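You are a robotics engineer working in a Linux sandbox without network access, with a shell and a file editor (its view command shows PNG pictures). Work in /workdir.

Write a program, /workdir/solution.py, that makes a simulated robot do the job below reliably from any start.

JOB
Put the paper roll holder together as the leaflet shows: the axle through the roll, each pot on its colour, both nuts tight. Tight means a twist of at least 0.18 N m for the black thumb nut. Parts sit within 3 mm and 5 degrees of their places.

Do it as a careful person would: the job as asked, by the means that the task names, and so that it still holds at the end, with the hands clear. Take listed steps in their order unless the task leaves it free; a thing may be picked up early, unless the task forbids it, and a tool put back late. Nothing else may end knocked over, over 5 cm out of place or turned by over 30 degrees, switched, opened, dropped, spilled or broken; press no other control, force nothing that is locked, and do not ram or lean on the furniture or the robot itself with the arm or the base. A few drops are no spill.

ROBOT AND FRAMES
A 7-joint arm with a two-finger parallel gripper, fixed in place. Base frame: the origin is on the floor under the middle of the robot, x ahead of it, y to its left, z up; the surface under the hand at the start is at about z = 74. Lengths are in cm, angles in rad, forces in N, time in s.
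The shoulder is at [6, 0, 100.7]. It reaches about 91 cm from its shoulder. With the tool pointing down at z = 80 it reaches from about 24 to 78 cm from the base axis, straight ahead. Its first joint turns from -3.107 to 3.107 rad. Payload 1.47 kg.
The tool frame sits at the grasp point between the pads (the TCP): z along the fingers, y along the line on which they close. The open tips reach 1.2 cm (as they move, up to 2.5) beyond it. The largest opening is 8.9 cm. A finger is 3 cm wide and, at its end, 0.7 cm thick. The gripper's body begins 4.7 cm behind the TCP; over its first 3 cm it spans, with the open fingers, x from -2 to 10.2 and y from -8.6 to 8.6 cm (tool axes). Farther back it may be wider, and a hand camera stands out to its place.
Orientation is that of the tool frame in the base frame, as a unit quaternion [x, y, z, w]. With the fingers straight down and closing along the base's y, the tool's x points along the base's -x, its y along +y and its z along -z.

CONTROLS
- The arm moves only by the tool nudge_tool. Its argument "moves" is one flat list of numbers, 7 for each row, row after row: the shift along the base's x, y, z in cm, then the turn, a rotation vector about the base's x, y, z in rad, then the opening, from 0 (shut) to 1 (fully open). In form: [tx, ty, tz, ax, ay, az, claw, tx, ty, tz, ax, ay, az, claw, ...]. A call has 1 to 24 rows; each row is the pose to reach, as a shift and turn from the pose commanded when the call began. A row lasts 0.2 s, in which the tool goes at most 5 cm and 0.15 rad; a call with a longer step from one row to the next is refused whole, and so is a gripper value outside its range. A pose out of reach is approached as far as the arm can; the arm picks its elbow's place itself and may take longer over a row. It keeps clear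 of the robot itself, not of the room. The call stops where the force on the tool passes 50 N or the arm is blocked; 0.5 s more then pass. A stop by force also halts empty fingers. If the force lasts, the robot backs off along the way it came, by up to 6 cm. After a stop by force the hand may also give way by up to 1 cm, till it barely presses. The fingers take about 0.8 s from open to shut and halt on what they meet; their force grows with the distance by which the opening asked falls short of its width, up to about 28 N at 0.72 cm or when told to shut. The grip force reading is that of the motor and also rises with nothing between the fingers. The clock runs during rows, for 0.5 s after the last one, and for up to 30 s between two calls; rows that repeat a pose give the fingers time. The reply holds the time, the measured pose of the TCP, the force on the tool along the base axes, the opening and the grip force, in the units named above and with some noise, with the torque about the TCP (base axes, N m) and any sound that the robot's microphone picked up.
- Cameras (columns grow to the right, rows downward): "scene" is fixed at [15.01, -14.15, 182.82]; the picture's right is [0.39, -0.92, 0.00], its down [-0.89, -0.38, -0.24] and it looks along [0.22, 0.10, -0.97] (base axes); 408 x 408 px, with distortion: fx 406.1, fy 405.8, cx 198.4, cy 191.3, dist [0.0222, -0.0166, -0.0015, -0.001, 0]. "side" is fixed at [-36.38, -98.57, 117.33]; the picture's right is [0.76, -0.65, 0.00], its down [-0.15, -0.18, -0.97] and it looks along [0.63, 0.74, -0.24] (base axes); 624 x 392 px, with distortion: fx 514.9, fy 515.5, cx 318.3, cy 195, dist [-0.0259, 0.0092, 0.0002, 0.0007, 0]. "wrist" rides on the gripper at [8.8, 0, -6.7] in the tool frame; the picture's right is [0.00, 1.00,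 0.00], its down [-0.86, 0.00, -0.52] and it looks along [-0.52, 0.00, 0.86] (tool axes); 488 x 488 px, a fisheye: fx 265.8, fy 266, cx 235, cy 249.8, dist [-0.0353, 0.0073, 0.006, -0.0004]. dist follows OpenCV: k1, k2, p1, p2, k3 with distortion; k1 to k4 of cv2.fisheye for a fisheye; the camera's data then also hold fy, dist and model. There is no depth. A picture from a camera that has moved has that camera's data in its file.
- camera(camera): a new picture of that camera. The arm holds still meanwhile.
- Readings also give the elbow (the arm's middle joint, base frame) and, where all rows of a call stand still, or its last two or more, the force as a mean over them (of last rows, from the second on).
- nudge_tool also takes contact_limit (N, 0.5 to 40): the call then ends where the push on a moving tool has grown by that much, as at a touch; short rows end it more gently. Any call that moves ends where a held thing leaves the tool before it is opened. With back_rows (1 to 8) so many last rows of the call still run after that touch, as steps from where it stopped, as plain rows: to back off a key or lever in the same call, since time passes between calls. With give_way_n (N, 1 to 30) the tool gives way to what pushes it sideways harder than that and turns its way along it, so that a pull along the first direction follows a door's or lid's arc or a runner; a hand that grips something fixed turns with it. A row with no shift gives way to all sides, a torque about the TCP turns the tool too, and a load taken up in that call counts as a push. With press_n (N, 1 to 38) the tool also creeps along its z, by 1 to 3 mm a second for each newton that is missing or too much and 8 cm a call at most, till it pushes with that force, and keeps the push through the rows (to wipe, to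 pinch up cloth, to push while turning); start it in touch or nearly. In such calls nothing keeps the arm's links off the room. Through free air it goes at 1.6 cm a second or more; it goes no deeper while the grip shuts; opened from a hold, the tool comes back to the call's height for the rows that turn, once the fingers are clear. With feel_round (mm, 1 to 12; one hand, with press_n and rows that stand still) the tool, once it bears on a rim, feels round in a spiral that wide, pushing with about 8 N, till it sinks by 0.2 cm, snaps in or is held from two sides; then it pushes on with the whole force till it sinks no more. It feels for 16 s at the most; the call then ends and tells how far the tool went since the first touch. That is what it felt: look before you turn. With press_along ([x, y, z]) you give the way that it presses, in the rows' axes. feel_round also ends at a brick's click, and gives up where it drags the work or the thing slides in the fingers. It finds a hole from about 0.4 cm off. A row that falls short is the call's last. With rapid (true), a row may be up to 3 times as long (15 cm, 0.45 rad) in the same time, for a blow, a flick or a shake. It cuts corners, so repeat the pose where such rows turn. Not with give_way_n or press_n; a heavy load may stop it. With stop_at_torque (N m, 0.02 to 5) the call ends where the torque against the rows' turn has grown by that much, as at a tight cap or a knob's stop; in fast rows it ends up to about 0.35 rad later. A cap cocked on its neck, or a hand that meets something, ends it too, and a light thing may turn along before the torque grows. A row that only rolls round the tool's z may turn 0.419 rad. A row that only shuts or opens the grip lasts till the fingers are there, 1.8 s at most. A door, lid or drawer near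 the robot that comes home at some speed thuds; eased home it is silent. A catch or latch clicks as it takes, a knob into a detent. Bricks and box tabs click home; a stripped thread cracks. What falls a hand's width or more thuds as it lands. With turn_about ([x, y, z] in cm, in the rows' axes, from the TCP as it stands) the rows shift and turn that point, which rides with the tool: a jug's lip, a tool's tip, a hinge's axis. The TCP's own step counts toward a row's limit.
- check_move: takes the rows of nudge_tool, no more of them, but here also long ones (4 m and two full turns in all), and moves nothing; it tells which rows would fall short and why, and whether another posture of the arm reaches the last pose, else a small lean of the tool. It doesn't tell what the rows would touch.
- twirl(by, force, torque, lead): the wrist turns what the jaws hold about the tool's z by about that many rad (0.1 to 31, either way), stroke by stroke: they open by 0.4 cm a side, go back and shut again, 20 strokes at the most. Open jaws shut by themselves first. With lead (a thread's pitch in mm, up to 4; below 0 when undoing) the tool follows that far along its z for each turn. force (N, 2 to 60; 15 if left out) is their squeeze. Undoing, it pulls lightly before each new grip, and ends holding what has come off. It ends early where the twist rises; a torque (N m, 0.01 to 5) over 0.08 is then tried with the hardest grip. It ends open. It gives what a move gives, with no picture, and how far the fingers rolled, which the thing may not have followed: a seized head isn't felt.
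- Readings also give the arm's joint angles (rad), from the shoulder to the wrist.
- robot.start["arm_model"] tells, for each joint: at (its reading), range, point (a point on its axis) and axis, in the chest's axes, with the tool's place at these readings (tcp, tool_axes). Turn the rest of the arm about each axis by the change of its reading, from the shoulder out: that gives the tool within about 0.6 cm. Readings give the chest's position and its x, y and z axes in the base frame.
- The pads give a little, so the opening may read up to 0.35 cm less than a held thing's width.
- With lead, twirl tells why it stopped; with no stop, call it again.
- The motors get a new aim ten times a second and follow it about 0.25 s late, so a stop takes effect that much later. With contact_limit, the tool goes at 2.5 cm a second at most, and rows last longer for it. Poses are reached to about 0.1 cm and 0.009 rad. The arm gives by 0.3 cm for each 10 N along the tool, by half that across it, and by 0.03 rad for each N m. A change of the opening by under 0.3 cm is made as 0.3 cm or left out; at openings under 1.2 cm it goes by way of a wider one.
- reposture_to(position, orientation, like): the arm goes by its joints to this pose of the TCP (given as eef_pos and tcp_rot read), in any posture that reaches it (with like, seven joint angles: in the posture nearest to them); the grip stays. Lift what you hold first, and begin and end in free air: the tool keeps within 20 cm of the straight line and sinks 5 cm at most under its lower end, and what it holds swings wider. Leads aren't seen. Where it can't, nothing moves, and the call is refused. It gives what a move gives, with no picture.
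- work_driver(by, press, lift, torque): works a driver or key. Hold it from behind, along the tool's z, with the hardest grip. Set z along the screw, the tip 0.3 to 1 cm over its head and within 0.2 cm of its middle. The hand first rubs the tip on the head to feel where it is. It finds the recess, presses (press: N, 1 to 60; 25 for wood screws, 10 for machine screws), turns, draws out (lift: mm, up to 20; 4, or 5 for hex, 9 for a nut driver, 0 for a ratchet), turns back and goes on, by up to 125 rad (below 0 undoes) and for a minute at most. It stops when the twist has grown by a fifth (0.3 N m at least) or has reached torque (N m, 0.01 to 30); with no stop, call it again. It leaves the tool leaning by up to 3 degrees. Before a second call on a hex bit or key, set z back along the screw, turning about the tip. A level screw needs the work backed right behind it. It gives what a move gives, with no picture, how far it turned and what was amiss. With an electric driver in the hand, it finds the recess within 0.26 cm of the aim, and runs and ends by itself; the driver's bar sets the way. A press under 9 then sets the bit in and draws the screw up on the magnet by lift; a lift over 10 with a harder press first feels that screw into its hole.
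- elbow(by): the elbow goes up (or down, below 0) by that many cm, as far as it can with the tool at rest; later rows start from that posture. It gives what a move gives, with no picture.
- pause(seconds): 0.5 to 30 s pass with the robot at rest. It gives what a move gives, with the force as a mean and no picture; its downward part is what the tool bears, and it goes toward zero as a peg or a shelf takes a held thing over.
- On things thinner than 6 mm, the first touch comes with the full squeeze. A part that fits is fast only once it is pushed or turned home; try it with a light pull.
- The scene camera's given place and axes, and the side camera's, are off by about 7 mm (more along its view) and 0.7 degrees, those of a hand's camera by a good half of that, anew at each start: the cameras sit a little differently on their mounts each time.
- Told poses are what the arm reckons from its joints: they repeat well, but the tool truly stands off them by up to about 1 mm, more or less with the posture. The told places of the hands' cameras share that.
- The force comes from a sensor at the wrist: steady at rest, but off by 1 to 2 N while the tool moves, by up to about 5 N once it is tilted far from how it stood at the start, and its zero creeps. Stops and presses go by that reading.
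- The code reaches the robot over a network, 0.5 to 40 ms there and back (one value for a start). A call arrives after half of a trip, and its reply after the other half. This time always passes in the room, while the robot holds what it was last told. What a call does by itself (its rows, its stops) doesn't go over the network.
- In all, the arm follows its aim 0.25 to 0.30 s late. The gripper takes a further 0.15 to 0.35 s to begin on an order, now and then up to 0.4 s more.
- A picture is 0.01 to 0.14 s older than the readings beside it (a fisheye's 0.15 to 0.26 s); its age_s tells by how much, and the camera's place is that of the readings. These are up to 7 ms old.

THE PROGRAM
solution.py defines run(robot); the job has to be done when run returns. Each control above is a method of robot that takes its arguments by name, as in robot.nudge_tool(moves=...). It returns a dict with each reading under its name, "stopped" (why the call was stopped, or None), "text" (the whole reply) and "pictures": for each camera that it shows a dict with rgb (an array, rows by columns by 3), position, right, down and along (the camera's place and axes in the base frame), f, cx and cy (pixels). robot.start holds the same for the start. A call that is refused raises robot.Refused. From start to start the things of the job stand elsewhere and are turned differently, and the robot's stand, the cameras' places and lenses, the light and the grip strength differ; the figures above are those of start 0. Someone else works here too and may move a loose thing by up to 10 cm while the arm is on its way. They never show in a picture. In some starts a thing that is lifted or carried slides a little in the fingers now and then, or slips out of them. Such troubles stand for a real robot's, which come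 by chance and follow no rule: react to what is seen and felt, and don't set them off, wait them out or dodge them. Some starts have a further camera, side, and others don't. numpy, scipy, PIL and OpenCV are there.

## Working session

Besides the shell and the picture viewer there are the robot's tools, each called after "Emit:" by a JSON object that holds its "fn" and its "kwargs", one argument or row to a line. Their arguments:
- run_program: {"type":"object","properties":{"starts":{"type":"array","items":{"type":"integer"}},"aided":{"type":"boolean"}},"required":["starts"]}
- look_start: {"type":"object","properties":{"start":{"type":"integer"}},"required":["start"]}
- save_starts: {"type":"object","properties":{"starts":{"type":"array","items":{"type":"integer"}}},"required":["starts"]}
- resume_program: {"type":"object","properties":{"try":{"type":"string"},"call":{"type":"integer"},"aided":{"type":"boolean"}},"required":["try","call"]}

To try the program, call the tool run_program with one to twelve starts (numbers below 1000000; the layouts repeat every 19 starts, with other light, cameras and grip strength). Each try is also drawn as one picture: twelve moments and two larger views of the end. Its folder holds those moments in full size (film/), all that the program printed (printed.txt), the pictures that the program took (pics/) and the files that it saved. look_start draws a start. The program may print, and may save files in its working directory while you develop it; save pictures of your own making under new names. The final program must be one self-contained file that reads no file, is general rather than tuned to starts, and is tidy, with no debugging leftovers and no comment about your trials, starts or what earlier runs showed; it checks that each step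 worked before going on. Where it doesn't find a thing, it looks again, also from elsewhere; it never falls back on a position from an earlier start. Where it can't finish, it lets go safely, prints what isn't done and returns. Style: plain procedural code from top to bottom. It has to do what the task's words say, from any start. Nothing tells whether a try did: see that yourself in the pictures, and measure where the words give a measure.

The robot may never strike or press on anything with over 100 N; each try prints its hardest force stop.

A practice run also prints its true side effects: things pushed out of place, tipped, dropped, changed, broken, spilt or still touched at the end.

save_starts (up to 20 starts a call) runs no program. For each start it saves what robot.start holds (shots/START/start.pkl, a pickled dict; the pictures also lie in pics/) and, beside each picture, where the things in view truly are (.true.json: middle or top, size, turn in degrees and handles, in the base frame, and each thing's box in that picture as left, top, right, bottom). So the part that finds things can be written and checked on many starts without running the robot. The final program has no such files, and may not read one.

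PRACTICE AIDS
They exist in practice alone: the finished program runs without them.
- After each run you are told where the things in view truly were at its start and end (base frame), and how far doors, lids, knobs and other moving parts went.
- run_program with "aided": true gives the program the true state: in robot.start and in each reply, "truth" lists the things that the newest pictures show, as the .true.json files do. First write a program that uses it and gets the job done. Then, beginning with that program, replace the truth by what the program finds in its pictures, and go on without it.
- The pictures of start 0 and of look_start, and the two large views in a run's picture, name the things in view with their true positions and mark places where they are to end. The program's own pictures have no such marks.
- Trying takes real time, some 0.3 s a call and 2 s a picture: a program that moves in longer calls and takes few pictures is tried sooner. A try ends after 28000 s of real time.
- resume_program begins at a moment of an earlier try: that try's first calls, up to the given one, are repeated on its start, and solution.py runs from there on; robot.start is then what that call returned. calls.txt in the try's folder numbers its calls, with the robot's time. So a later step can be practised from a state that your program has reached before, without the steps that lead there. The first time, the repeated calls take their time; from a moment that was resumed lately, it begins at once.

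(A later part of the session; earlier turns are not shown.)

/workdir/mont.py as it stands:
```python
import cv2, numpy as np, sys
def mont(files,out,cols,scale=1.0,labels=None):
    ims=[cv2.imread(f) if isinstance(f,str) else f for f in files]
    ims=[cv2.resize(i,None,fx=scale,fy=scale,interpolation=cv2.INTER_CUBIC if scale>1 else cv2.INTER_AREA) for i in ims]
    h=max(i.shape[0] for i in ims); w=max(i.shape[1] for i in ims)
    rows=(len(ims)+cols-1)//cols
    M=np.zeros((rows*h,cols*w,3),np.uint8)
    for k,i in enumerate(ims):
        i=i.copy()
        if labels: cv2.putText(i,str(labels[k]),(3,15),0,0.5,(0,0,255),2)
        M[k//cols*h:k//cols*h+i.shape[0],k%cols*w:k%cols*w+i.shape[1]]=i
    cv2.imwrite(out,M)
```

View /workdir/v/a.png

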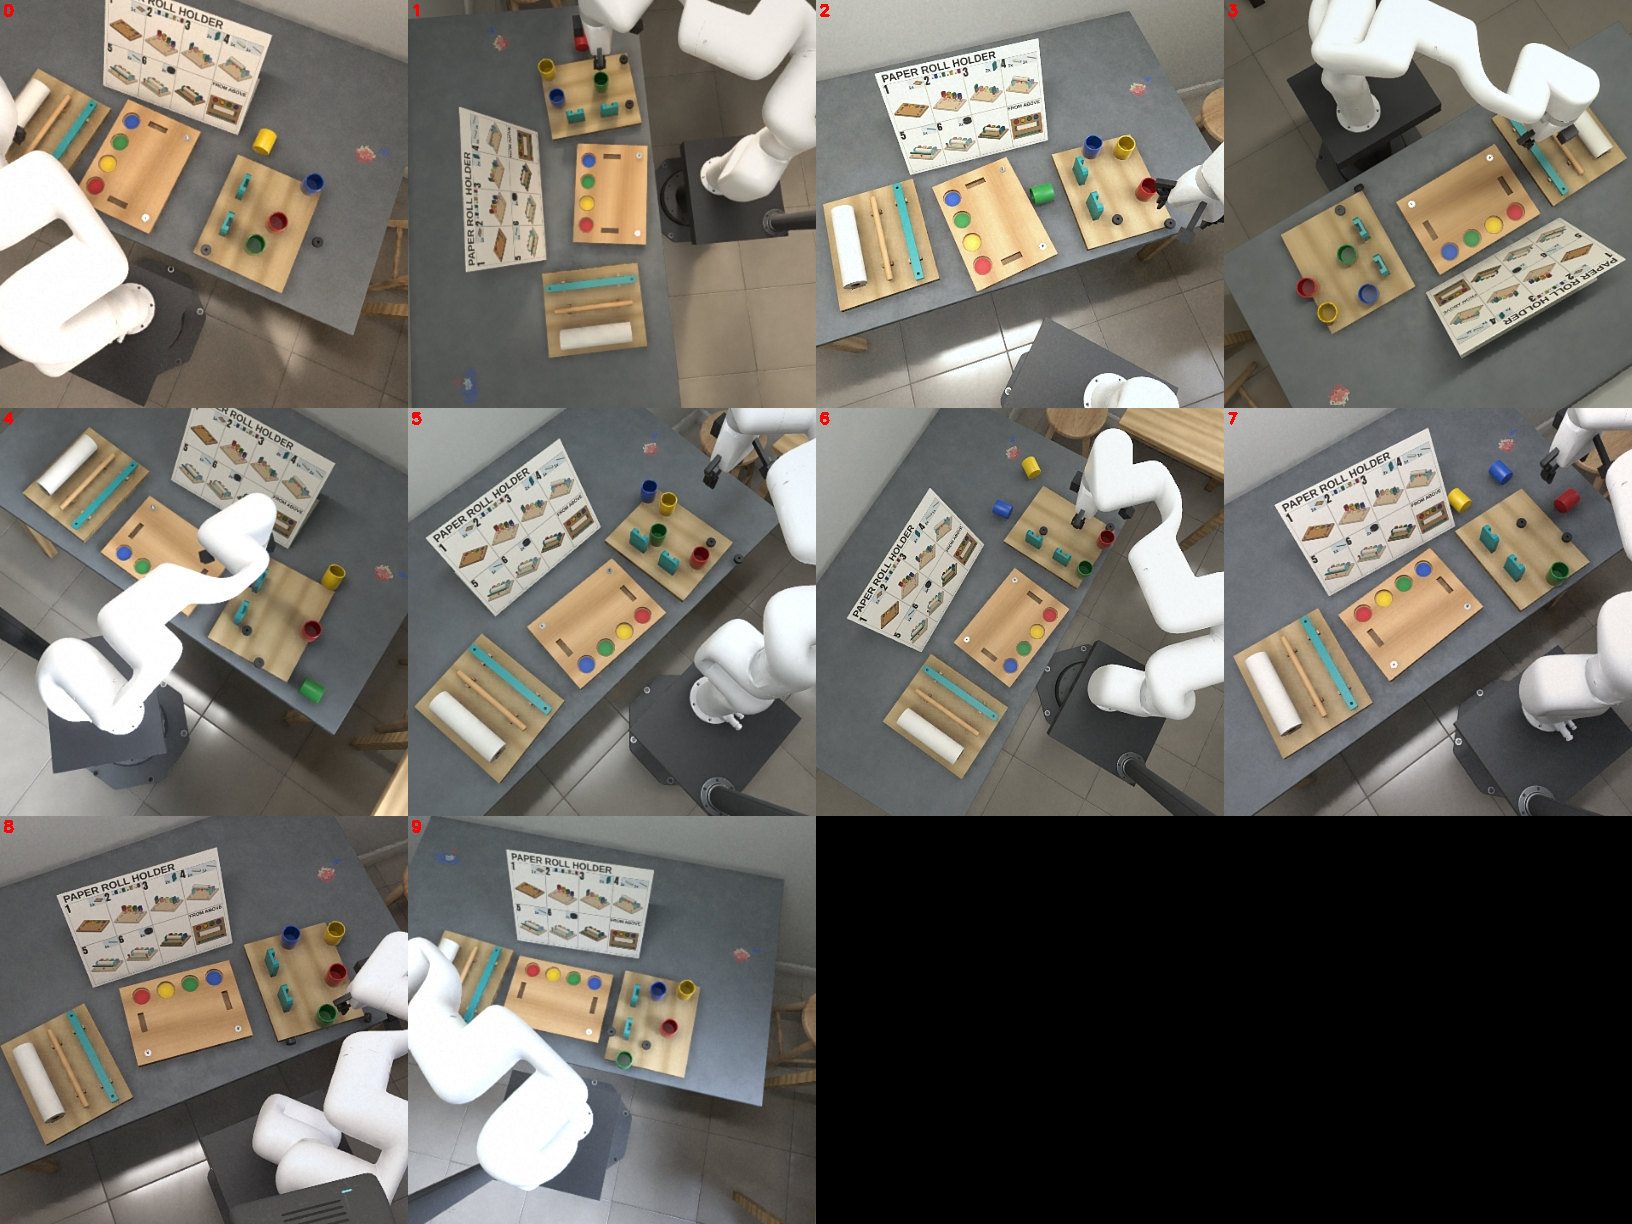

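View /workdir/v/c.png

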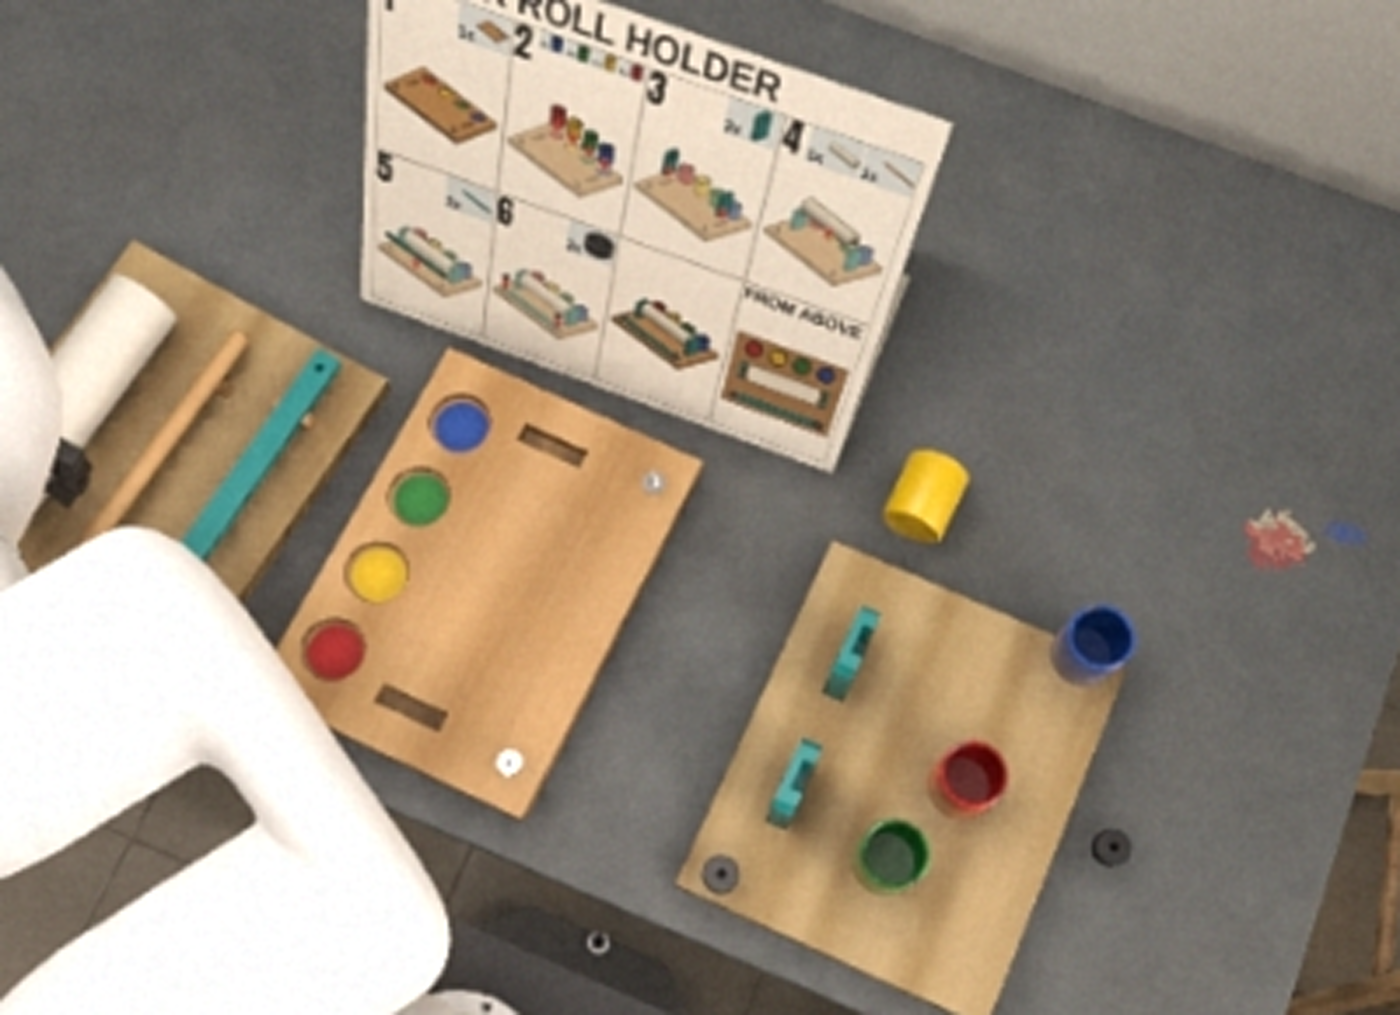

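View /workdir/v/b.png

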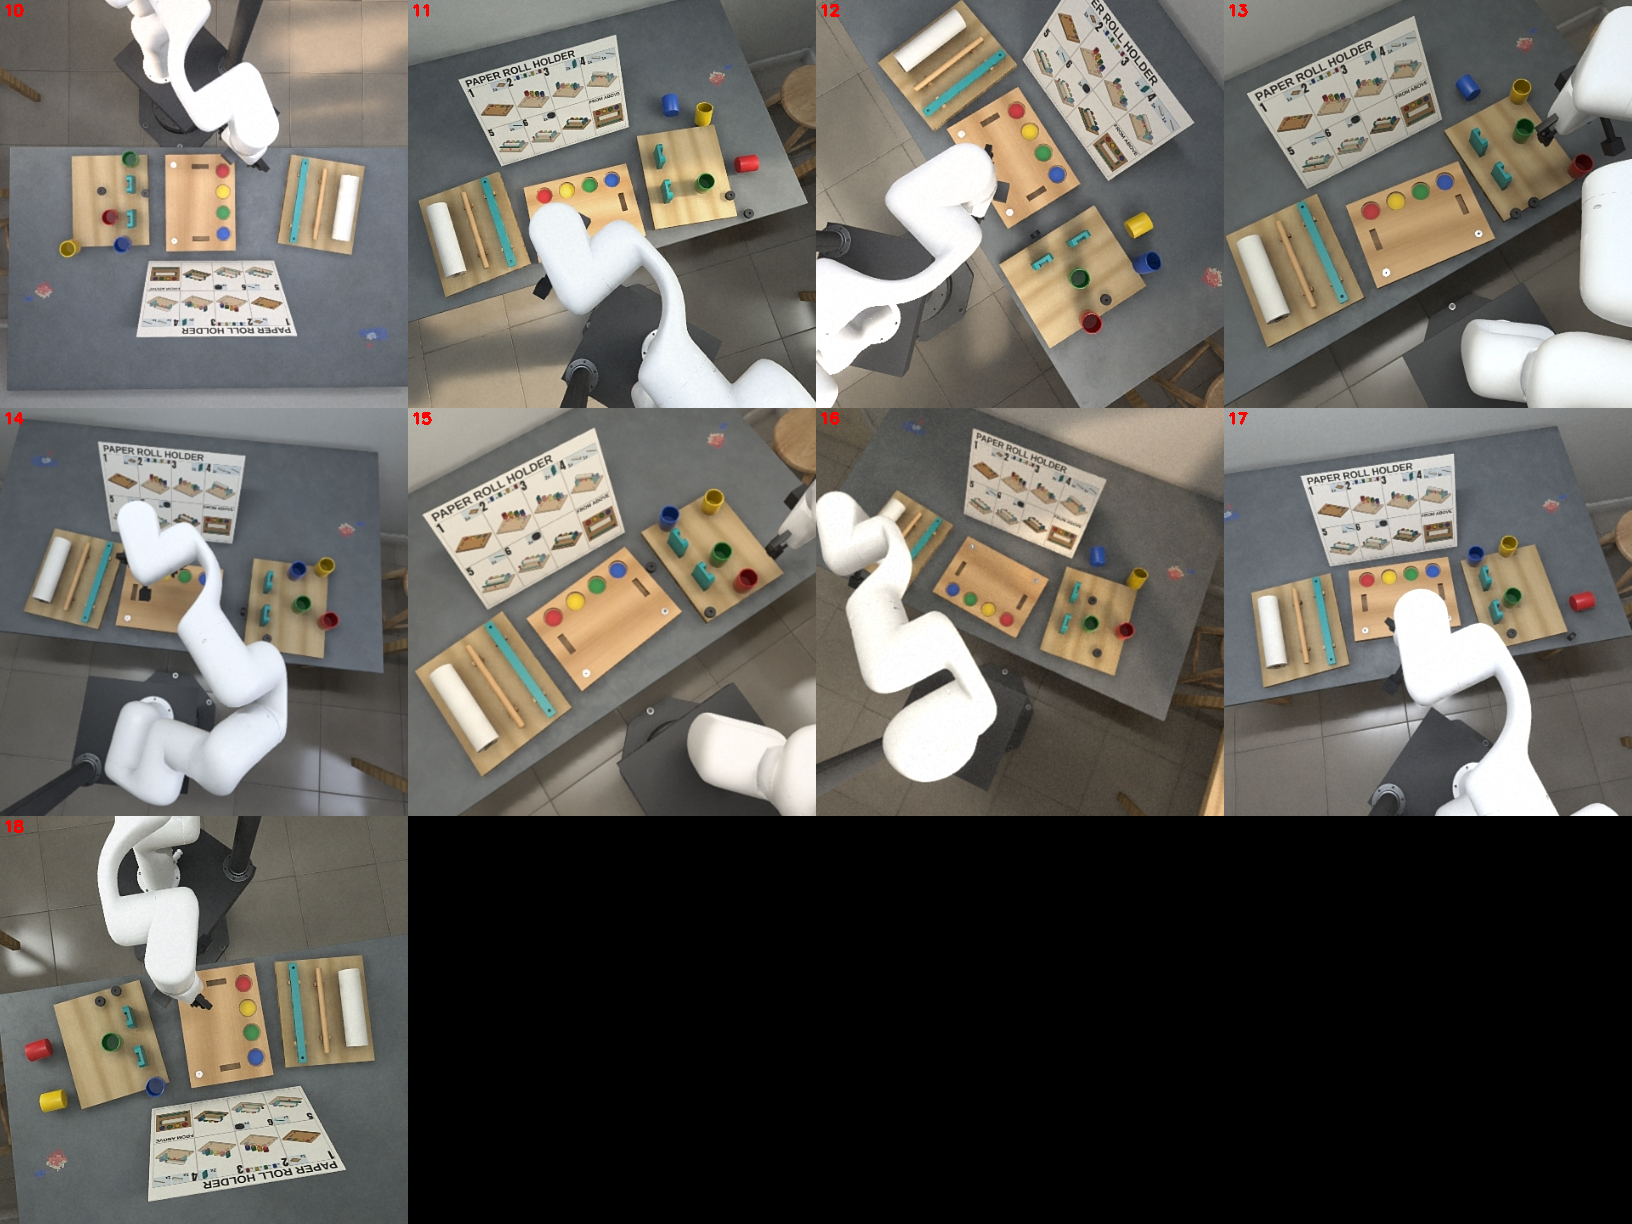

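```bash
cd /workdir; python3 -c "
from mont import *
mont(['shots/%d/pics/000_wrist.png'%i for i in range(12)],'v/a.png',4,1,list(range(12)))
mont(['shots/%d/pics/000_side.png'%i for i in range(12)],'v/c.png',3,1,list(range(12)))
"
python3 - <<'E'
import pickle,numpy as np
np.set_printoptions(precision=2,suppress=True,linewidth=200)
for s in range(19):
    d=pickle.load(open(f'/workdir/shots/{s}/start.pkl','rb'))
    p=d['pictures']
    print(s,d['eef_pos'],d['tcp_rot'],d['joint angles'],d['chest position'],d['arm_model']['point'][0],d['opening'])
    for c in p: print('    ',c,p[c]['position'],p[c]['along'],p[c]['f'],p[c]['cx'],p[c]['cy'],p[c]['rgb'].shape, p[c].get('model'))
E
```

```text
0 [31.06, 38.95, 99.58] [-0.001, 1.0, 0.0, -0.001] [0.97, -0.038, 0.028, 2.002, 0.002, 1.18, -2.145] [0.01, -0.01, 100.71] [6.0, 0.0, 0.0] 8.88
     scene [ 15.01 -14.15 182.82] [ 0.22  0.1  -0.97] 406.1 198.4 191.3 (408, 408, 3) radial
     wrist [ 22.4   38.95 106.4 ] [ 0.52 -0.   -0.86] 265.8 235.0 249.8 (488, 488, 3) fisheye
     side [-36.38 -98.57 117.33] [ 0.63  0.74 -0.24] 514.9 318.3 195.0 (392, 624, 3) radial
1 [42.72, -32.02, 102.56] [-0.001, 1.0, 0.001, 0.001] [-0.653, 0.028, -0.066, 1.84, 0.003, 1.274, 2.421] [0.0, 0.01, 100.72] [6.0, 0.0, 0.0] 8.87
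     scene [ 46.29  16.61 188.81] [-0.01 -0.14 -0.99] 350.6 198.4 191.3 (408, 408, 3) radial
     wrist [ 33.99 -32.1  109.43] [ 0.52  0.   -0.86] 265.8 235.0 249.8 (488, 488, 3) fisheye
     side [  4.67 -86.1  128.16] [ 0.42  0.77 -0.47] 469.6 318.3 195.0 (392, 624, 3) radial
2 [46.0, 5.4, 98.86] [0.0, 1.0, 0.0, 0.001] [1.571, -0.766, -1.131, 2.176, -0.691, 1.401, -2.424] [-0.0, -0.0, 100.7] [6.0, 0.0, 0.0] 8.89
     scene [  0.62  24.24 178.04] [ 0.35  0.19 -0.92] 400.7 198.4 191.3 (408, 408, 3) radial
     wrist [ 37.4    5.35 105.73] [ 0.52  0.   -0.85] 265.8 235.0 249.8 (488, 488, 3) fisheye
     side [-49.86  79.22 108.82] [ 0.91 -0.33 -0.26] 514.9 318.3 195.0 (392, 624, 3) radial
3 [43.59, 30.88, 104.07] [0.0, 1.0, 0.0, 0.0] [0.651, 0.023, 0.038, 1.803, -0.002, 1.316, -2.452] [-0.01, -0.0, 100.71] [6.0, 0.0, 0.0] 8.88
     scene [ 60.57 -10.01 217.45] [-0.18  0.11 -0.98] 526.0 198.4 191.3 (408, 408, 3) radial
     wrist [ 34.89  30.81 110.94] [ 0.52  0.   -0.86] 265.8 235.0 249.8 (488, 488, 3) fisheye
     side [ -5.32 -68.83 123.07] [ 0.57  0.72 -0.4 ] 514.9 318.3 195.0 (392, 624, 3) radial
4 [42.86, 25.96, 102.57] [0.0, 1.0, 0.0, 0.0] [0.609, -0.093, 0.003, 1.976, 0.0, 1.26, -2.527] [0.01, -0.03, 100.71] [6.0, 0.0, 0.0] 8.87
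     scene [ 24.65 -14.28 216.39] [ 0.05  0.28 -0.96] 510.0 198.4 191.3 (408, 408, 3) radial
     wrist [ 34.3   25.9  109.26] [ 0.52  0.   -0.86] 265.8 235.0 249.8 (488, 488, 3) fisheye
     side [ 67.47 -45.78 131.12] [-0.28  0.8  -0.54] 402.6 318.3 195.0 (392, 624, 3) radial
5 [41.74, -32.5, 107.56] [0.0, 1.0, 0.0, 0.0] [-1.606, 0.021, 0.878, 1.716, -0.016, 1.412, 2.416] [-0.01, -0.01, 100.72] [6.0, 0.0, 0.0] 8.88
     scene [ 17.55  28.78 182.49] [ 0.24 -0.23 -0.94] 398.9 198.4 191.3 (408, 408, 3) radial
     wrist [ 33.11 -32.45 114.41] [ 0.52 -0.   -0.86] 265.8 235.0 249.8 (488, 488, 3) fisheye
     side [-13.11 -65.42 119.7 ] [ 0.66  0.63 -0.42] 442.9 318.3 195.0 (392, 624, 3) radial
6 [39.91, -35.46, 105.77] [-0.001, 1.0, 0.0, 0.0] [-1.295, 0.044, 0.499, 1.735, -0.021, 1.368, 2.349] [0.01, 0.0, 100.7] [6.0, 0.0, 0.0] 8.88
     scene [ 35.45  11.66 196.89] [ 0.1  -0.18 -0.98] 367.9 198.4 191.3 (408, 408, 3) radial
     wrist [ 31.18 -35.5  112.66] [ 0.52  0.   -0.86] 265.8 235.0 249.8 (488, 488, 3) fisheye
     side [ -14.14 -130.51  139.34] [ 0.46  0.79 -0.39] 514.9 318.3 195.0 (392, 624, 3) radial
7 [45.16, -27.57, 107.81] [0.0, 1.0, -0.001, 0.0] [-0.59, -0.002, -0.023, 1.724, 0.0, 1.417, 2.529] [0.01, -0.01, 100.7] [6.0, 0.0, 0.0] 8.88
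     scene [ 14.04  31.44 186.28] [ 0.28 -0.2  -0.94] 430.5 198.4 191.3 (408, 408, 3) radial
     wrist [ 36.48 -27.6  114.65] [ 0.52  0.   -0.86] 265.8 235.0 249.8 (488, 488, 3) fisheye
     side [  2.55 -81.69 124.49] [ 0.44  0.79 -0.42] 495.7 318.3 195.0 (392, 624, 3) radial
8 [28.69, -23.08, 100.96] [0.001, 1.0, 0.0, 0.001] [-0.794, -0.529, 0.0, 2.409, 0.002, 1.262, 2.349] [-0.0, 0.0, 100.7] [6.0, 0.0, 0.0] 8.88
     scene [  2.05  27.13 220.75] [ 0.3  -0.12 -0.94] 554.0 198.4 191.3 (408, 408, 3) radial
     wrist [ 20.1  -23.04 107.83] [ 0.52  0.   -0.85] 265.8 235.0 249.8 (488, 488, 3) fisheye
     side [  1.16  97.41 123.67] [ 0.45 -0.79 -0.41] 488.7 318.3 195.0 (392, 624, 3) radial
9 [29.49, 37.51, 100.44] [0.0, 1.0, 0.0, 0.001] [0.988, -0.112, 0.023, 2.056, 0.0, 1.196, -2.131] [-0.0, -0.0, 100.7] [6.0, 0.0, 0.0] 8.89
     scene [ 12.32 -10.54 183.42] [ 0.27  0.06 -0.96] 345.5 198.4 191.3 (408, 408, 3) radial
     wrist [ 20.83  37.61 107.31] [ 0.52  0.   -0.85] 265.8 235.0 249.8 (488, 488, 3) fisheye
     side [  6.97 -72.85 124.75] [ 0.31  0.86 -0.41] 514.9 318.3 195.0 (392, 624, 3) radial
10 [13.81, 38.45, 106.11] [-0.001, 1.0, 0.0, 0.0] [1.36, -0.293, 0.01, 2.072, 0.002, 1.365, -1.775] [0.0, -0.0, 100.71] [6.0, 0.0, 0.0] 8.87
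     scene [ 30.66  38.61 194.21] [-0.02 -0.   -1.  ] 355.5 198.4 191.3 (408, 408, 3) radial
     wrist [  5.09  38.4  112.98] [ 0.52  0.   -0.86] 265.8 235.0 249.8 (488, 488, 3) fisheye
     side [-75.08  44.34 127.29] [ 0.92  0.04 -0.39] 514.9 318.3 195.0 (392, 624, 3) radial
11 [17.19, 32.3, 107.61] [0.0, 1.0, -0.001, -0.001] [1.159, -0.463, 0.059, 2.168, 0.028, 1.436, -1.932] [-0.01, -0.01, 100.7] [6.0, 0.0, 0.0] 8.88
     scene [ 13.96  23.3  185.24] [ 0.22  0.12 -0.97] 370.6 198.4 191.3 (408, 408, 3) radial
     wrist [  8.56  32.35 114.49] [ 0.52 -0.   -0.86] 265.8 235.0 249.8 (488, 488, 3) fisheye
     side [ 44.9  -54.04 125.03] [-0.04  0.88 -0.47] 438.8 318.3 195.0 (392, 624, 3) radial
12 [28.67, 35.23, 103.69] [0.001, 1.0, 0.002, 0.0] [0.998, -0.204, 0.0, 2.059, 0.002, 1.285, -2.143] [0.0, 0.0, 100.7] [6.0, 0.0, 0.0] 8.88
     scene [ 36.76  27.6  184.51] [-0.03  0.12 -0.99] 404.8 198.4 191.3 (408, 408, 3) radial
     wrist [ 20.09  35.23 110.58] [ 0.52  0.   -0.86] 265.8 235.0 249.8 (488, 488, 3) fisheye
     side [ 43.62 -78.51 126.52] [-0.04  0.95 -0.32] 514.9 318.3 195.0 (392, 624, 3) radial
13 [37.18, -27.43, 109.05] [-0.001, 1.0, 0.0, 0.0] [-0.618, -0.213, -0.091, 1.911, -0.019, 1.442, 2.436] [0.01, -0.01, 100.7] [6.0, 0.0, 0.0] 8.88
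     scene [ 18.97  15.04 181.8 ] [ 0.28 -0.16 -0.95] 426.7 198.4 191.3 (408, 408, 3) radial
     wrist [ 28.61 -27.4  115.94] [ 0.52  0.   -0.86] 265.8 235.0 249.8 (488, 488, 3) fisheye
     side [-21.96 -63.12 109.13] [ 0.77  0.58 -0.25] 514.9 318.3 195.0 (392, 624, 3) radial
14 [44.44, 1.54, 100.35] [0.0, 1.0, 0.0, 0.001] [1.435, -0.827, -1.047, 2.197, -0.696, 1.471, -2.489] [-0.01, -0.0, 100.7] [6.0, 0.0, 0.0] 8.89
     scene [ 15.33 -12.63 185.1 ] [ 0.27  0.03 -0.96] 344.9 198.4 191.3 (408, 408, 3) radial
     wrist [ 35.8    1.47 107.2 ] [ 0.52 -0.   -0.85] 265.8 235.0 249.8 (488, 488, 3) fisheye
     side [  4.95  75.29 129.51] [ 0.41 -0.78 -0.48] 436.1 318.3 195.0 (392, 624, 3) radial
15 [33.98, -31.34, 102.79] [0.0, 1.0, 0.0, 0.0] [-0.831, -0.197, -0.01, 2.077, -0.002, 1.262, 2.302] [0.0, 0.01, 100.7] [6.0, 0.0, 0.0] 8.88
     scene [ 22.27  21.78 181.74] [ 0.26 -0.17 -0.95] 434.4 198.4 191.3 (408, 408, 3) radial
     wrist [ 25.35 -31.27 109.65] [ 0.52  0.   -0.86] 265.8 235.0 249.8 (488, 488, 3) fisheye
     side [  7.85 -80.23 113.47] [ 0.46  0.83 -0.32] 514.9 318.3 195.0 (392, 624, 3) radial
16 [33.59, 35.51, 101.77] [-0.001, 1.0, 0.0, 0.0] [0.892, -0.093, 0.017, 1.998, 0.002, 1.237, -2.234] [-0.01, -0.01, 100.7] [6.0, 0.0, 0.0] 8.88
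     scene [ 19.24  -7.08 185.53] [ 0.22  0.1  -0.97] 336.9 198.4 191.3 (408, 408, 3) radial
     wrist [ 24.85  35.45 108.6 ] [ 0.52 -0.   -0.86] 265.8 235.0 249.8 (488, 488, 3) fisheye
     side [ 22.19 -78.5  121.22] [ 0.33  0.85 -0.4 ] 493.5 318.3 195.0 (392, 624, 3) radial
17 [22.49, 28.69, 108.57] [0.001, 1.0, -0.001, 0.002] [1.052, -0.497, -0.002, 2.169, -0.003, 1.471, -2.087] [0.01, 0.0, 100.71] [6.0, 0.0, 0.0] 8.88
     scene [ 11.41  20.45 184.21] [ 0.26  0.19 -0.95] 368.8 198.4 191.3 (408, 408, 3) radial
     wrist [ 13.87  28.68 115.41] [ 0.52 -0.   -0.85] 265.8 235.0 249.8 (488, 488, 3) fisheye
     side [ 84.37 -43.37 115.72] [-0.43  0.83 -0.37] 450.9 318.3 195.0 (392, 624, 3) radial
18 [31.96, 27.6, 102.76] [0.0, 1.0, 0.0, 0.0] [0.787, -0.337, 0.024, 2.206, 0.009, 1.272, -2.334] [-0.0, -0.01, 100.7] [6.0, 0.0, 0.0] 8.88
     scene [ 40.22  37.78 187.51] [-0.08 -0.06 -0.99] 397.7 198.4 191.3 (408, 408, 3) radial
     wrist [ 23.24  27.6  109.61] [ 0.52 -0.   -0.86] 265.8 235.0 249.8 (488, 488, 3) fisheye
     side [-47.76  78.37 111.59] [ 0.86 -0.41 -0.3 ] 502.4 318.3 195.0 (392, 624, 3) radial
```

View /workdir/v/a.png

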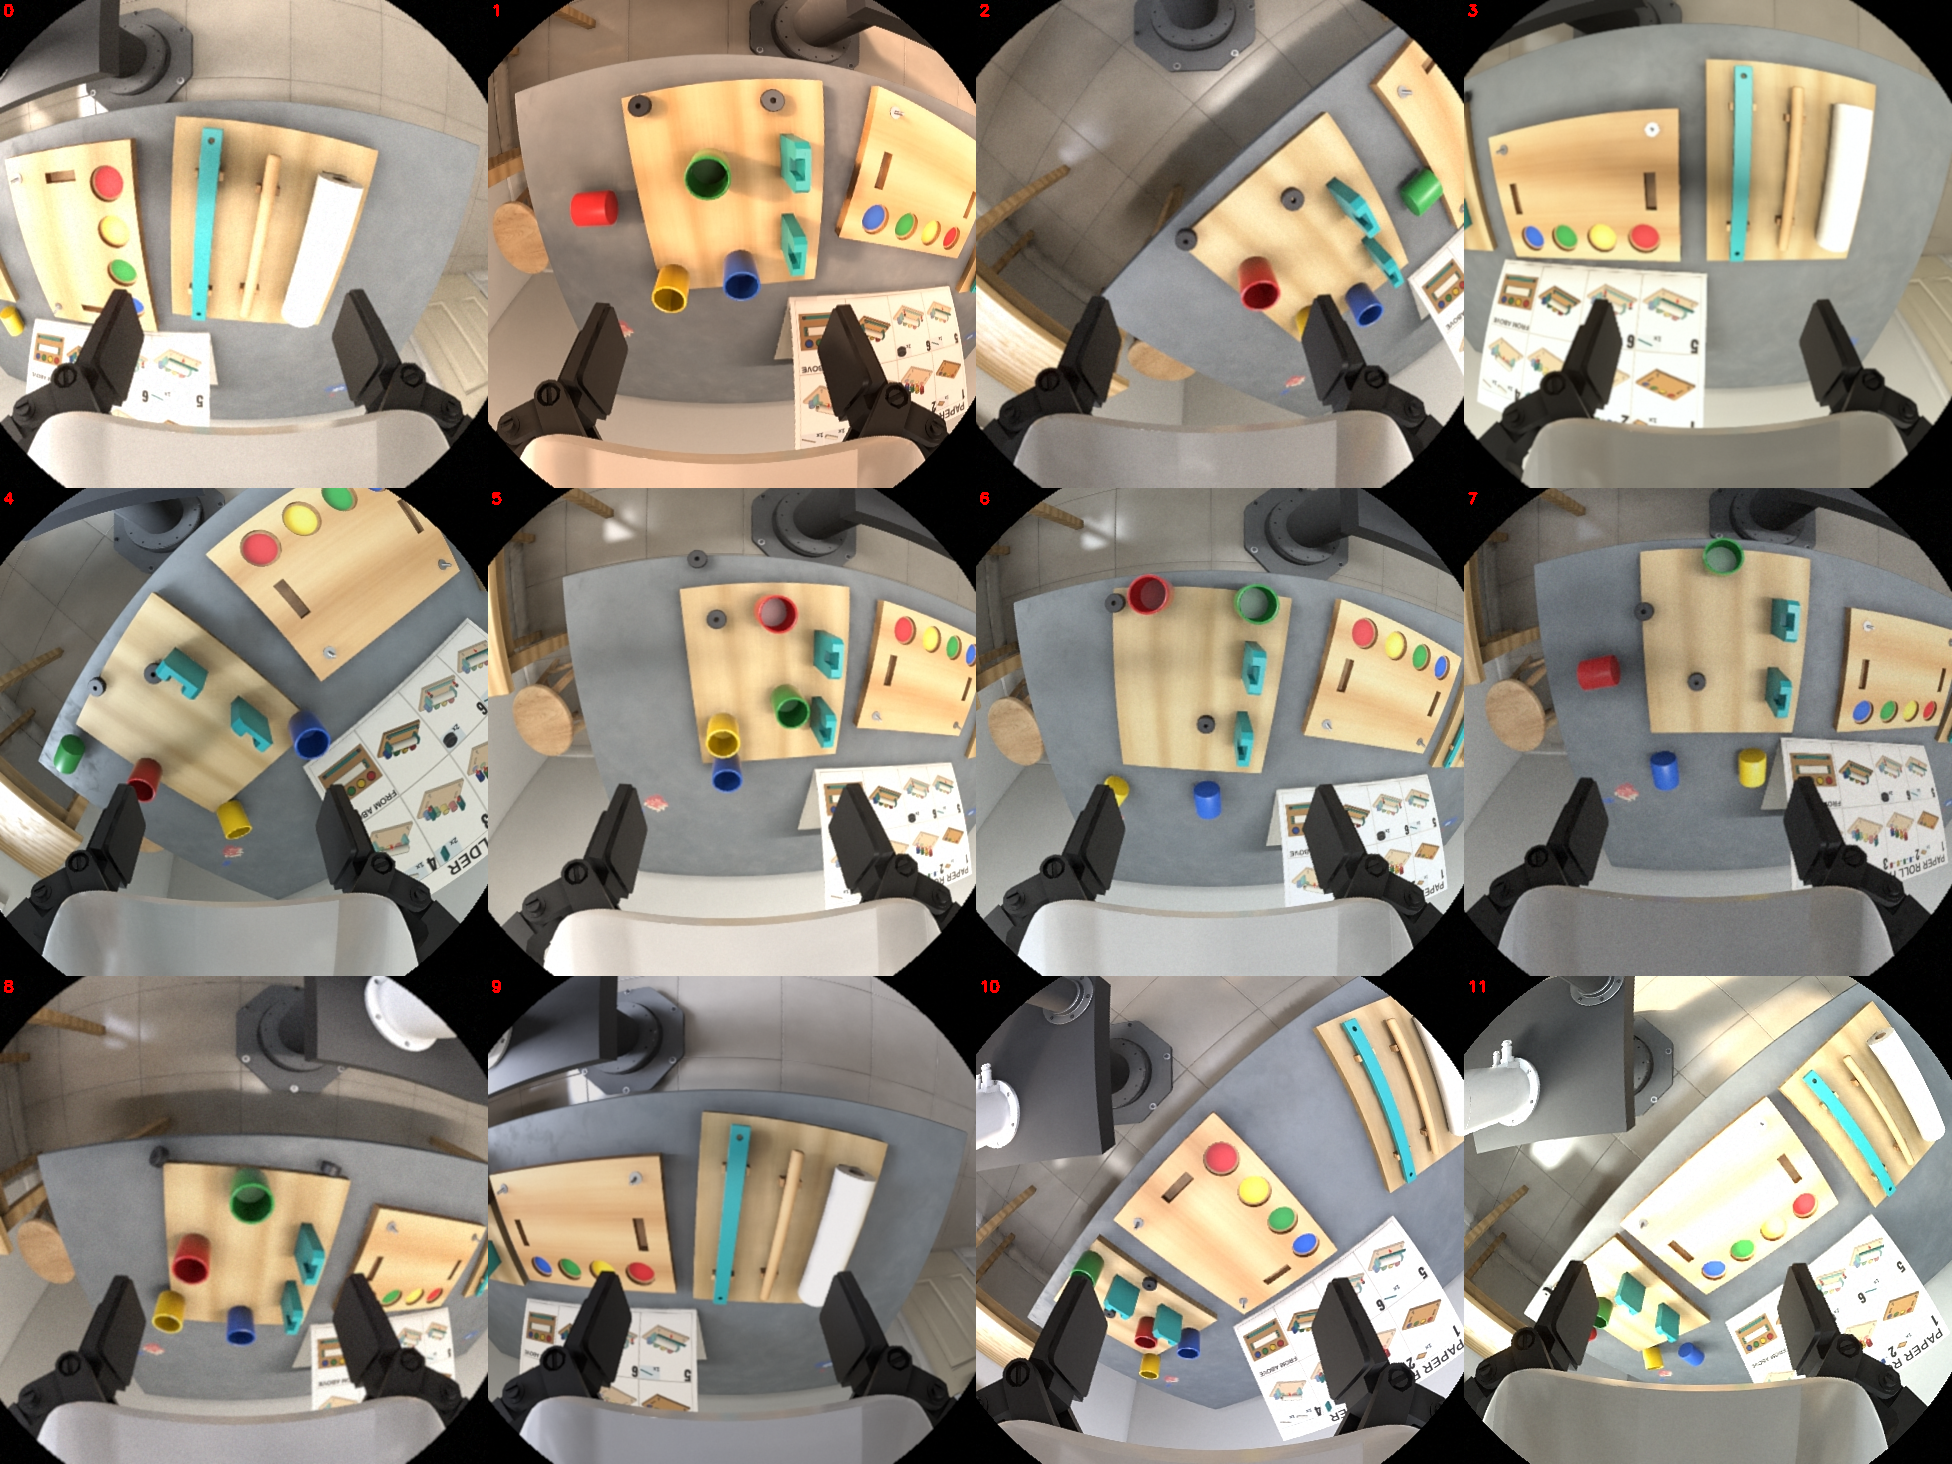

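```bash
cd /workdir; cat > explib.py <<'E'
import numpy as np, cv2, pickle, time
from scipy.spatial.transform import Rotation as Rot
np.set_printoptions(precision=3,suppress=True,linewidth=200)
S={}
def pose(r=None):
    r=r or S['r']
    return np.array(r['eef_pos'],float), Rot.from_quat(r['tcp_rot']).as_matrix()
def down(yaw,tilt=0.0):
    # tool x heading = yaw; tilt>0 swings fingers toward tool x
    c,s=np.cos(yaw),np.sin(yaw)
    R=np.array([[c,s,0],[s,-c,0],[0,0,-1.]])
    return R@Rot.from_rotvec([0,tilt,0]).as_matrix()
def go(p,R=None,claw=None,step=4.0,astep=0.14,hold=0,**kw):
    p0,R0=pose()
    R=R0 if R is None else R
    claw=S['claw'] if claw is None else claw
    S['claw']=claw
    d=np.array(p,float)-p0; w=Rot.from_matrix(R@R0.T).as_rotvec()
    n=int(max(1,np.ceil(np.linalg.norm(d)/step),np.ceil(np.linalg.norm(w)/astep)))
    if n+hold>24:
        k=22/n
        go(p0+d*k,Rot.from_rotvec(w*k).as_matrix()@R0,claw,step,astep,**kw)
        return go(p,R,claw,step,astep,hold,**kw)
    rows=[]
    for i in list(range(1,n+1))+[n]*hold: rows+=list(d*i/n)+list(w*i/n)+[claw]
    r=S['robot'].nudge_tool(moves=[float(x) for x in rows],**kw); S['r']=r
    return r
def repost(p,R,like=None):
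    kw={} if like is None else {'like':like}
    r=S['robot'].reposture_to(position=[float(x) for x in p],orientation=[float(x) for x in Rot.from_matrix(R).as_quat()],**kw); S['r']=r
    return r
def snap(name,cam='wrist'):
    r=S['robot'].camera(camera=cam)
    d={k:v for k,v in r.items()}
    pickle.dump(d,open(name+'.pkl','wb'))
    return r['pictures'][cam]
def lookat(t,yaw,dist,tilt=0.0):
    R=down(yaw,tilt)
    cam=np.array(t)-dist*(R@np.array([-0.515,0,0.857]))
    return cam-R@np.array([8.8,0,-6.7]),R
def init(robot):
    S['robot']=robot; S['r']=robot.start; S['claw']=1.0
E
cat > e1.py <<'E'
def run(robot):
    init(robot)
    print(robot.start.keys()); print(robot.start.get('truth'))
    t=time.time()
    r=go([31,30,112]); print(r['text']); print(r.keys(), r['pictures'].keys() if 'pictures' in r else None)
    # leaflet: camera on the robot side, tilt so it looks outward
    r=repost([42,10,112],down(np.pi*0.999),); print(r['text'])
    p,R=lookat([68,18,88],np.pi,22,-0.5); print(p)
    r=go(p,R); print(r['text']); snap('leaf1')
    p,R=lookat([68,5,88],np.pi,22,-0.5)
    r=go(p,R); print(r['text']); snap('leaf2')
    r=go([42,10,112],down(np.pi))
    r=repost([40,-15,105],down(0),like=[-0.4,0,0,1.9,0,1.3,-0.4]); print(r['text'])
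    snap('scene1','scene'); snap('side1','side'); snap('w0')
    for n,t,yaw,d in [('cheekA',[35,-14.5,81],np.pi/2,17),('cheekB',[35,-14.5,81],-np.pi/2,17),('nutA',[27.1,-12.1,77],0.8,17),('nutB',[40.8,-38.8,75],-1.5,14),('yel',[61,-15.5,76.5],-1.5,16),('yel2',[61,-15.5,76.5],1.5,20),
       ('slot',[30.5,14,76],1.5,14),('stud',[29,6,76],0,14),('recess',[35,21,76],0,15),('bar',[27,36,77],0,14),('roll',[31,51,78],2.8,16)]:
        p,R=lookat(t,yaw,d)
        p0,R0=pose()
        go([p0[0],p0[1],100])
        y0=np.arctan2(R0[1,0],R0[0,0])
        go([p[0],p[1],100],down((y0+yaw)/2))
        go([p[0],p[1],100],R)
        r=go(p,R); print(n,p,r['eef_pos'],r['joint angles'],r['stopped'])
        snap(n)
    snap('side2','side')
    print(time.time()-t0 if 0 else '')
E
cat explib.py e1.py > solution.py
```

```text
(no output)
```

Emit:
{"fn": "run_program", "kwargs": {
  "starts": [0],
  "aided": true
}}

```text
start 0: the program ran to its end; ended at 89 s after 67 calls; force stops 0; side effects: none; picture: runs/002_start0/film.png
truly, at the start (base frame, cm): roll holder base middle [41.5, 14.2, 76.1], turned -2.0 degrees; slotted holder cheek middle [35.0, -14.5, 78.9], turned -91.0 degrees; slotted holder cheek middle [46.0, -14.8, 78.9], turned -91.0 degrees; green crayon pot middle [32.8, -23.1, 78.6], turned 158.0 degrees; red crayon pot middle [40.4, -26.3, 78.6], turned -16.0 degrees; blue crayon pot middle [53.9, -31.4, 78.6], turned -171.0 degrees; yellow crayon pot middle [61.1, -15.5, 76.5], turned -93.0 degrees; drawing paper roll middle [41.0, 49.8, 78.0], turned -7.0 degrees; wooden roll axle middle [40.0, 41.7, 77.6], turned -7.0 degrees; paper guide bar middle [39.2, 34.7, 77.1], turned -7.0 degrees; black thumb nut middle [27.1, -12.1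, 76.4], turned -133.0 degrees; black thumb nut middle [40.8, -38.8, 74.6], turned -48.0 degrees; paper roll board middle [40.1, 42.7, 75.6], turned -97.0 degrees
truly, at the end (base frame, cm): roll holder base middle [41.5, 14.2, 76.1], turned -2.0 degrees; slotted holder cheek middle [35.0, -14.5, 78.9], turned -91.0 degrees; slotted holder cheek middle [46.0, -14.8, 78.9], turned -91.0 degrees; green crayon pot middle [32.8, -23.1, 78.6], turned 158.0 degrees; red crayon pot middle [40.4, -26.3, 78.6], turned -16.0 degrees; blue crayon pot middle [53.9, -31.4, 78.6], turned -171.0 degrees; yellow crayon pot middle [61.1, -15.5, 76.5], turned -93.0 degrees; drawing paper roll middle [41.0, 49.8, 78.0], turned -7.0 degrees; wooden roll axle middle [40.0, 41.7, 77.6], turned -7.0 degrees; paper guide bar middle [39.2, 34.7, 77.1], turned -7.0 degrees; black thumb nut middle [27.1, -12.1, 76.4], turned -133.0 degrees; black thumb nut middle [40.8, -38.8, 74.6], turned -48.0 degrees; paper roll board middle [40.1, 42.7, 75.6], turned -97.0 degrees; hut wall board middle [55.5, 45.5, 54.4], turned 90.0 degrees
0.0], [0.0001, 1.0, 0.0], [0.0, 0.0, 1.0]]
[59.953 18.    97.453]
time: 4.8
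eef_pos: [59.92, 18.09, 97.4]
tcp_rot: [-0.001, 0.969, -0.001, 0.247]
contact_force: [-0.5, -0.2, -0.1]
moment: [0.03, -0.07, 0.02]
opening: 8.88
gripper_force: 0.2
joint angles: [0.827, 0.058, -0.475, 2.14, -0.307, 0.501, -2.546]
elbow: [12.11, 3.1, 129.7]
joints allow a turn about the tool's z of: [5.585, -0.524]
chest position: [0.01, -0.01, 100.71]
chest axes: [[1.0, 0.0, 0.0], [0.0, 1.0, 0.0], [0.0, 0.0, 1.0]]
time: 6.2
eef_pos: [59.93, 4.98, 97.47]
tcp_rot: [-0.001, 0.969, 0.0, 0.248]
contact_force: [0.1, 0.2, -0.6]
moment: [-0.03, -0.04, -0.01]
opening: 8.88
gripper_force: 0.0
joint angles: [0.682, -0.058, -0.581, 2.271, -0.187, 0.426, -2.899]
elbow: [9.89, -0.59, 130.21]
joints allow a turn about the tool's z of: [5.934, -0.175]
chest position: [0.02, -0.01, 100.71]
chest axes: [[1.0, 0.0, -0.0001], [0.0, 1.0, 0.0], [0.0001, 0.0, 1.0]]
time: 11.3
eef_pos: [40.0, -15.03, 104.95]
tcp_rot: [1.0, 0.001, -0.003, -0.001]
contact_force: [-0.1, 0.0, -0.1]
moment: [0.0, -0.01, 0.0]
opening: 8.88
gripper_force: 0.0
joint angles: [-0.394, -0.361, -0.017, 2.162, -0.007, 1.346, -0.412]
elbow: [1.01, 2.0, 130.0]
chest position: [0.01, -0.01, 100.71]
chest axes: [[1.0, 0.0, 0.0], [0.0, 1.0, 0.0], [0.0, 0.0, 1.0]]
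cheekA [ 35.    -14.545  88.869] [34.94, -14.54, 88.88] [-0.089, -0.414, -0.375, 2.656, -0.19, 0.89, -1.881] None
cheekB [ 35.    -14.455  88.869] [34.98, -14.42, 88.89] [-0.73, -0.403, 0.269, 2.66, 0.134, 0.881, 1.0] None
nutA [ 27.069 -12.132  84.869] [27.03, -12.11, 84.88] [-0.079, -0.721, -0.517, 2.953, -0.433, 0.895, -0.998] None
nutB [ 40.688 -37.214  80.298] [40.73, -37.22, 80.29] [-0.209, 0.45, -0.639, 2.065, 0.391, 0.747, 0.41] None
yel [ 60.96  -14.941  83.512] [60.97, -15.04, 83.51] [0.152, 0.532, -0.485, 1.782, 0.312, 0.904, 1.03] None
yel2 [ 61.106 -14.004  86.94 ] [61.16, -13.97, 87.04] [-0.117, 0.431, -0.154, 1.759, 0.082, 0.958, -1.799] None
slot [30.388 12.414 81.298] [30.31, 12.3, 81.35] [0.229, -0.396, 0.279, 2.92, 0.19, 0.616, -1.175] None
stud [27.41   6.    81.298] [27.43, 5.97, 81.26] [-0.173, -0.709, 0.609, 3.058, 0.557, 0.784, -0.103] None
recess [33.925 21.    82.155] [33.93, 20.97, 82.16] [-0.391, -0.255, 1.072, 2.646, 0.374, 0.66, 0.368] None
bar [25.41  36.    82.298] [25.37, 36.03, 82.3] [-0.613, -0.436, 1.693, 2.416, 0.642, 0.782, 0.604] None
roll [31.528 50.812 85.012] [31.52, 50.77, 84.97] [-1.454, -0.559, 2.456, 1.772, 0.422, 0.963, -1.97] None
```

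```bash
cd /workdir; ls runs/002_start0 runs/002_start0/pics | head -90; head -c 3500 runs/002_start0/printed.txt | tail -c 1500; head -20 runs/002_start0/calls.txt; python3 - <<'E'
import pickle,cv2
from mont import *
def L(n,c='wrist'): return pickle.load(open(f'runs/002_start0/{n}.pkl','rb'))['pictures'][c]['rgb'][...,::-1].copy()
mont([cv2.rotate(L('leaf1'),cv2.ROTATE_180),cv2.rotate(L('leaf2'),cv2.ROTATE_180)],'v/a.png',2,2)
ns='cheekA cheekB nutA nutB yel yel2 slot stud recess bar roll'.split()
mont([L(n) for n in ns]+[L('side2','side')[:,:488]],'v/b.png',4,1,ns+['side'])
E
```

```text
runs/002_start0:
bar.pkl
calls.txt
cheekA.pkl
cheekB.pkl
film
film.png
leaf1.pkl
leaf2.pkl
nutA.pkl
nutB.pkl
pics
printed.txt
recess.pkl
roll.pkl
scene1.pkl
side1.pkl
side2.pkl
slot.pkl
solution.py
stud.pkl
w0.pkl
yel.pkl
yel2.pkl

runs/002_start0/pics:
000_scene.json
000_scene.png
000_side.json
000_side.png
000_wrist.json
000_wrist.png
004_wrist.json
004_wrist.png
007_wrist.json
007_wrist.png
011_scene.json
011_scene.png
012_side.json
012_side.png
013_wrist.json
013_wrist.png
019_wrist.json
019_wrist.png
025_wrist.json
025_wrist.png
031_wrist.json
031_wrist.png
038_wrist.json
038_wrist.png
044_wrist.json
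044_wrist.png
050_wrist.json
050_wrist.png
056_wrist.json
056_wrist.png
062_wrist.json
062_wrist.png
068_wrist.json
068_wrist.png
074_wrist.json
074_wrist.png
080_wrist.json
080_wrist.png
081_side.json
081_side.png
top_z': [74.0, 77.3]}]
time: 1.4
eef_pos: [31.01, 29.89, 111.91]
tcp_rot: [-0.001, 1.0, 0.001, 0.0]
contact_force: [0.2, 0.1, -0.1]
moment: [-0.03, 0.03, 0.01]
opening: 8.88
gripper_force: 0.0
joint angles: [0.908, -0.284, -0.028, 1.899, -0.005, 1.527, -2.262]
elbow: [4.11, -2.59, 130.31]
joints allow a turn about the tool's z of: [5.585, -0.873]
chest position: [0.01, -0.01, 100.71]
chest axes: [[1.0, 0.0, 0.0], [0.0, 1.0, 0.0], [0.0, 0.0, 1.0]]
dict_keys(['stopped', 'text', 'time', 'eef_pos', 'tcp_rot', 'contact_force', 'moment', 'opening', 'gripper_force', 'joint angles', 'elbow', "joints allow a turn about the tool's z of", 'chest position', 'chest axes', 'truth', 'pictures']) dict_keys([])
time: 2.7
eef_pos: [42.04, 9.92, 112.02]
tcp_rot: [0.002, 1.0, 0.001, -0.001]
contact_force: [0.0, -0.1, 0.0]
moment: [0.01, 0.0, 0.0]
opening: 8.88
gripper_force: 0.0
joint angles: [0.857, -0.384, -0.457, 1.936, -0.164, 1.555, -2.707]
elbow: [3.4, -6.51, 129.6]
chest position: [0.01, -0.01, 100.71]
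chest axes: [[1.0, -0.0001, 0.0], [0.0001, 1.0, 0.0], [0.0, 0.0, 1.0]]
[59.953 18.    97.453]
time: 4.8
eef_pos: [59.92, 18.09, 97.4]
tcp_rot: [-0.001, 0.969, -0.001, 0.247]
contact_force: [-0.5, -0.2, -0.1]
moment: [0.03, -0.07, 0.02]
opening: 8.88
gripper_force: 0.2
joint angles: [0.827, 0.058, -0.475, 2.14, -0.307, 0.501, -2.546]
elbow: [12.11, 3.1, 129.7]
joints allow a turn about the tool's z of: [5.585, -0.524]
chest position: [0.01, -0.01, 100.71]
chest axes: [[1.0, 0.0, 0.0], [0.0, 1 1.4 s nudge_tool
2 2.7 s reposture_to
3 4.8 s nudge_tool
4 4.8 s camera
5 6.2 s nudge_tool
6 6.2 s camera
7 8.0 s nudge_tool
8 11.3 s reposture_to
9 11.3 s camera
10 11.4 s camera
11 11.4 s camera
12 12.4 s nudge_tool
13 14.2 s nudge_tool
14 15.9 s nudge_tool
15 17.1 s nudge_tool
16 17.1 s camera
17 18.2 s nudge_tool
18 21.2 s nudge_tool
19 24.1 s nudge_tool
20 25.3 s nudge_tool
```

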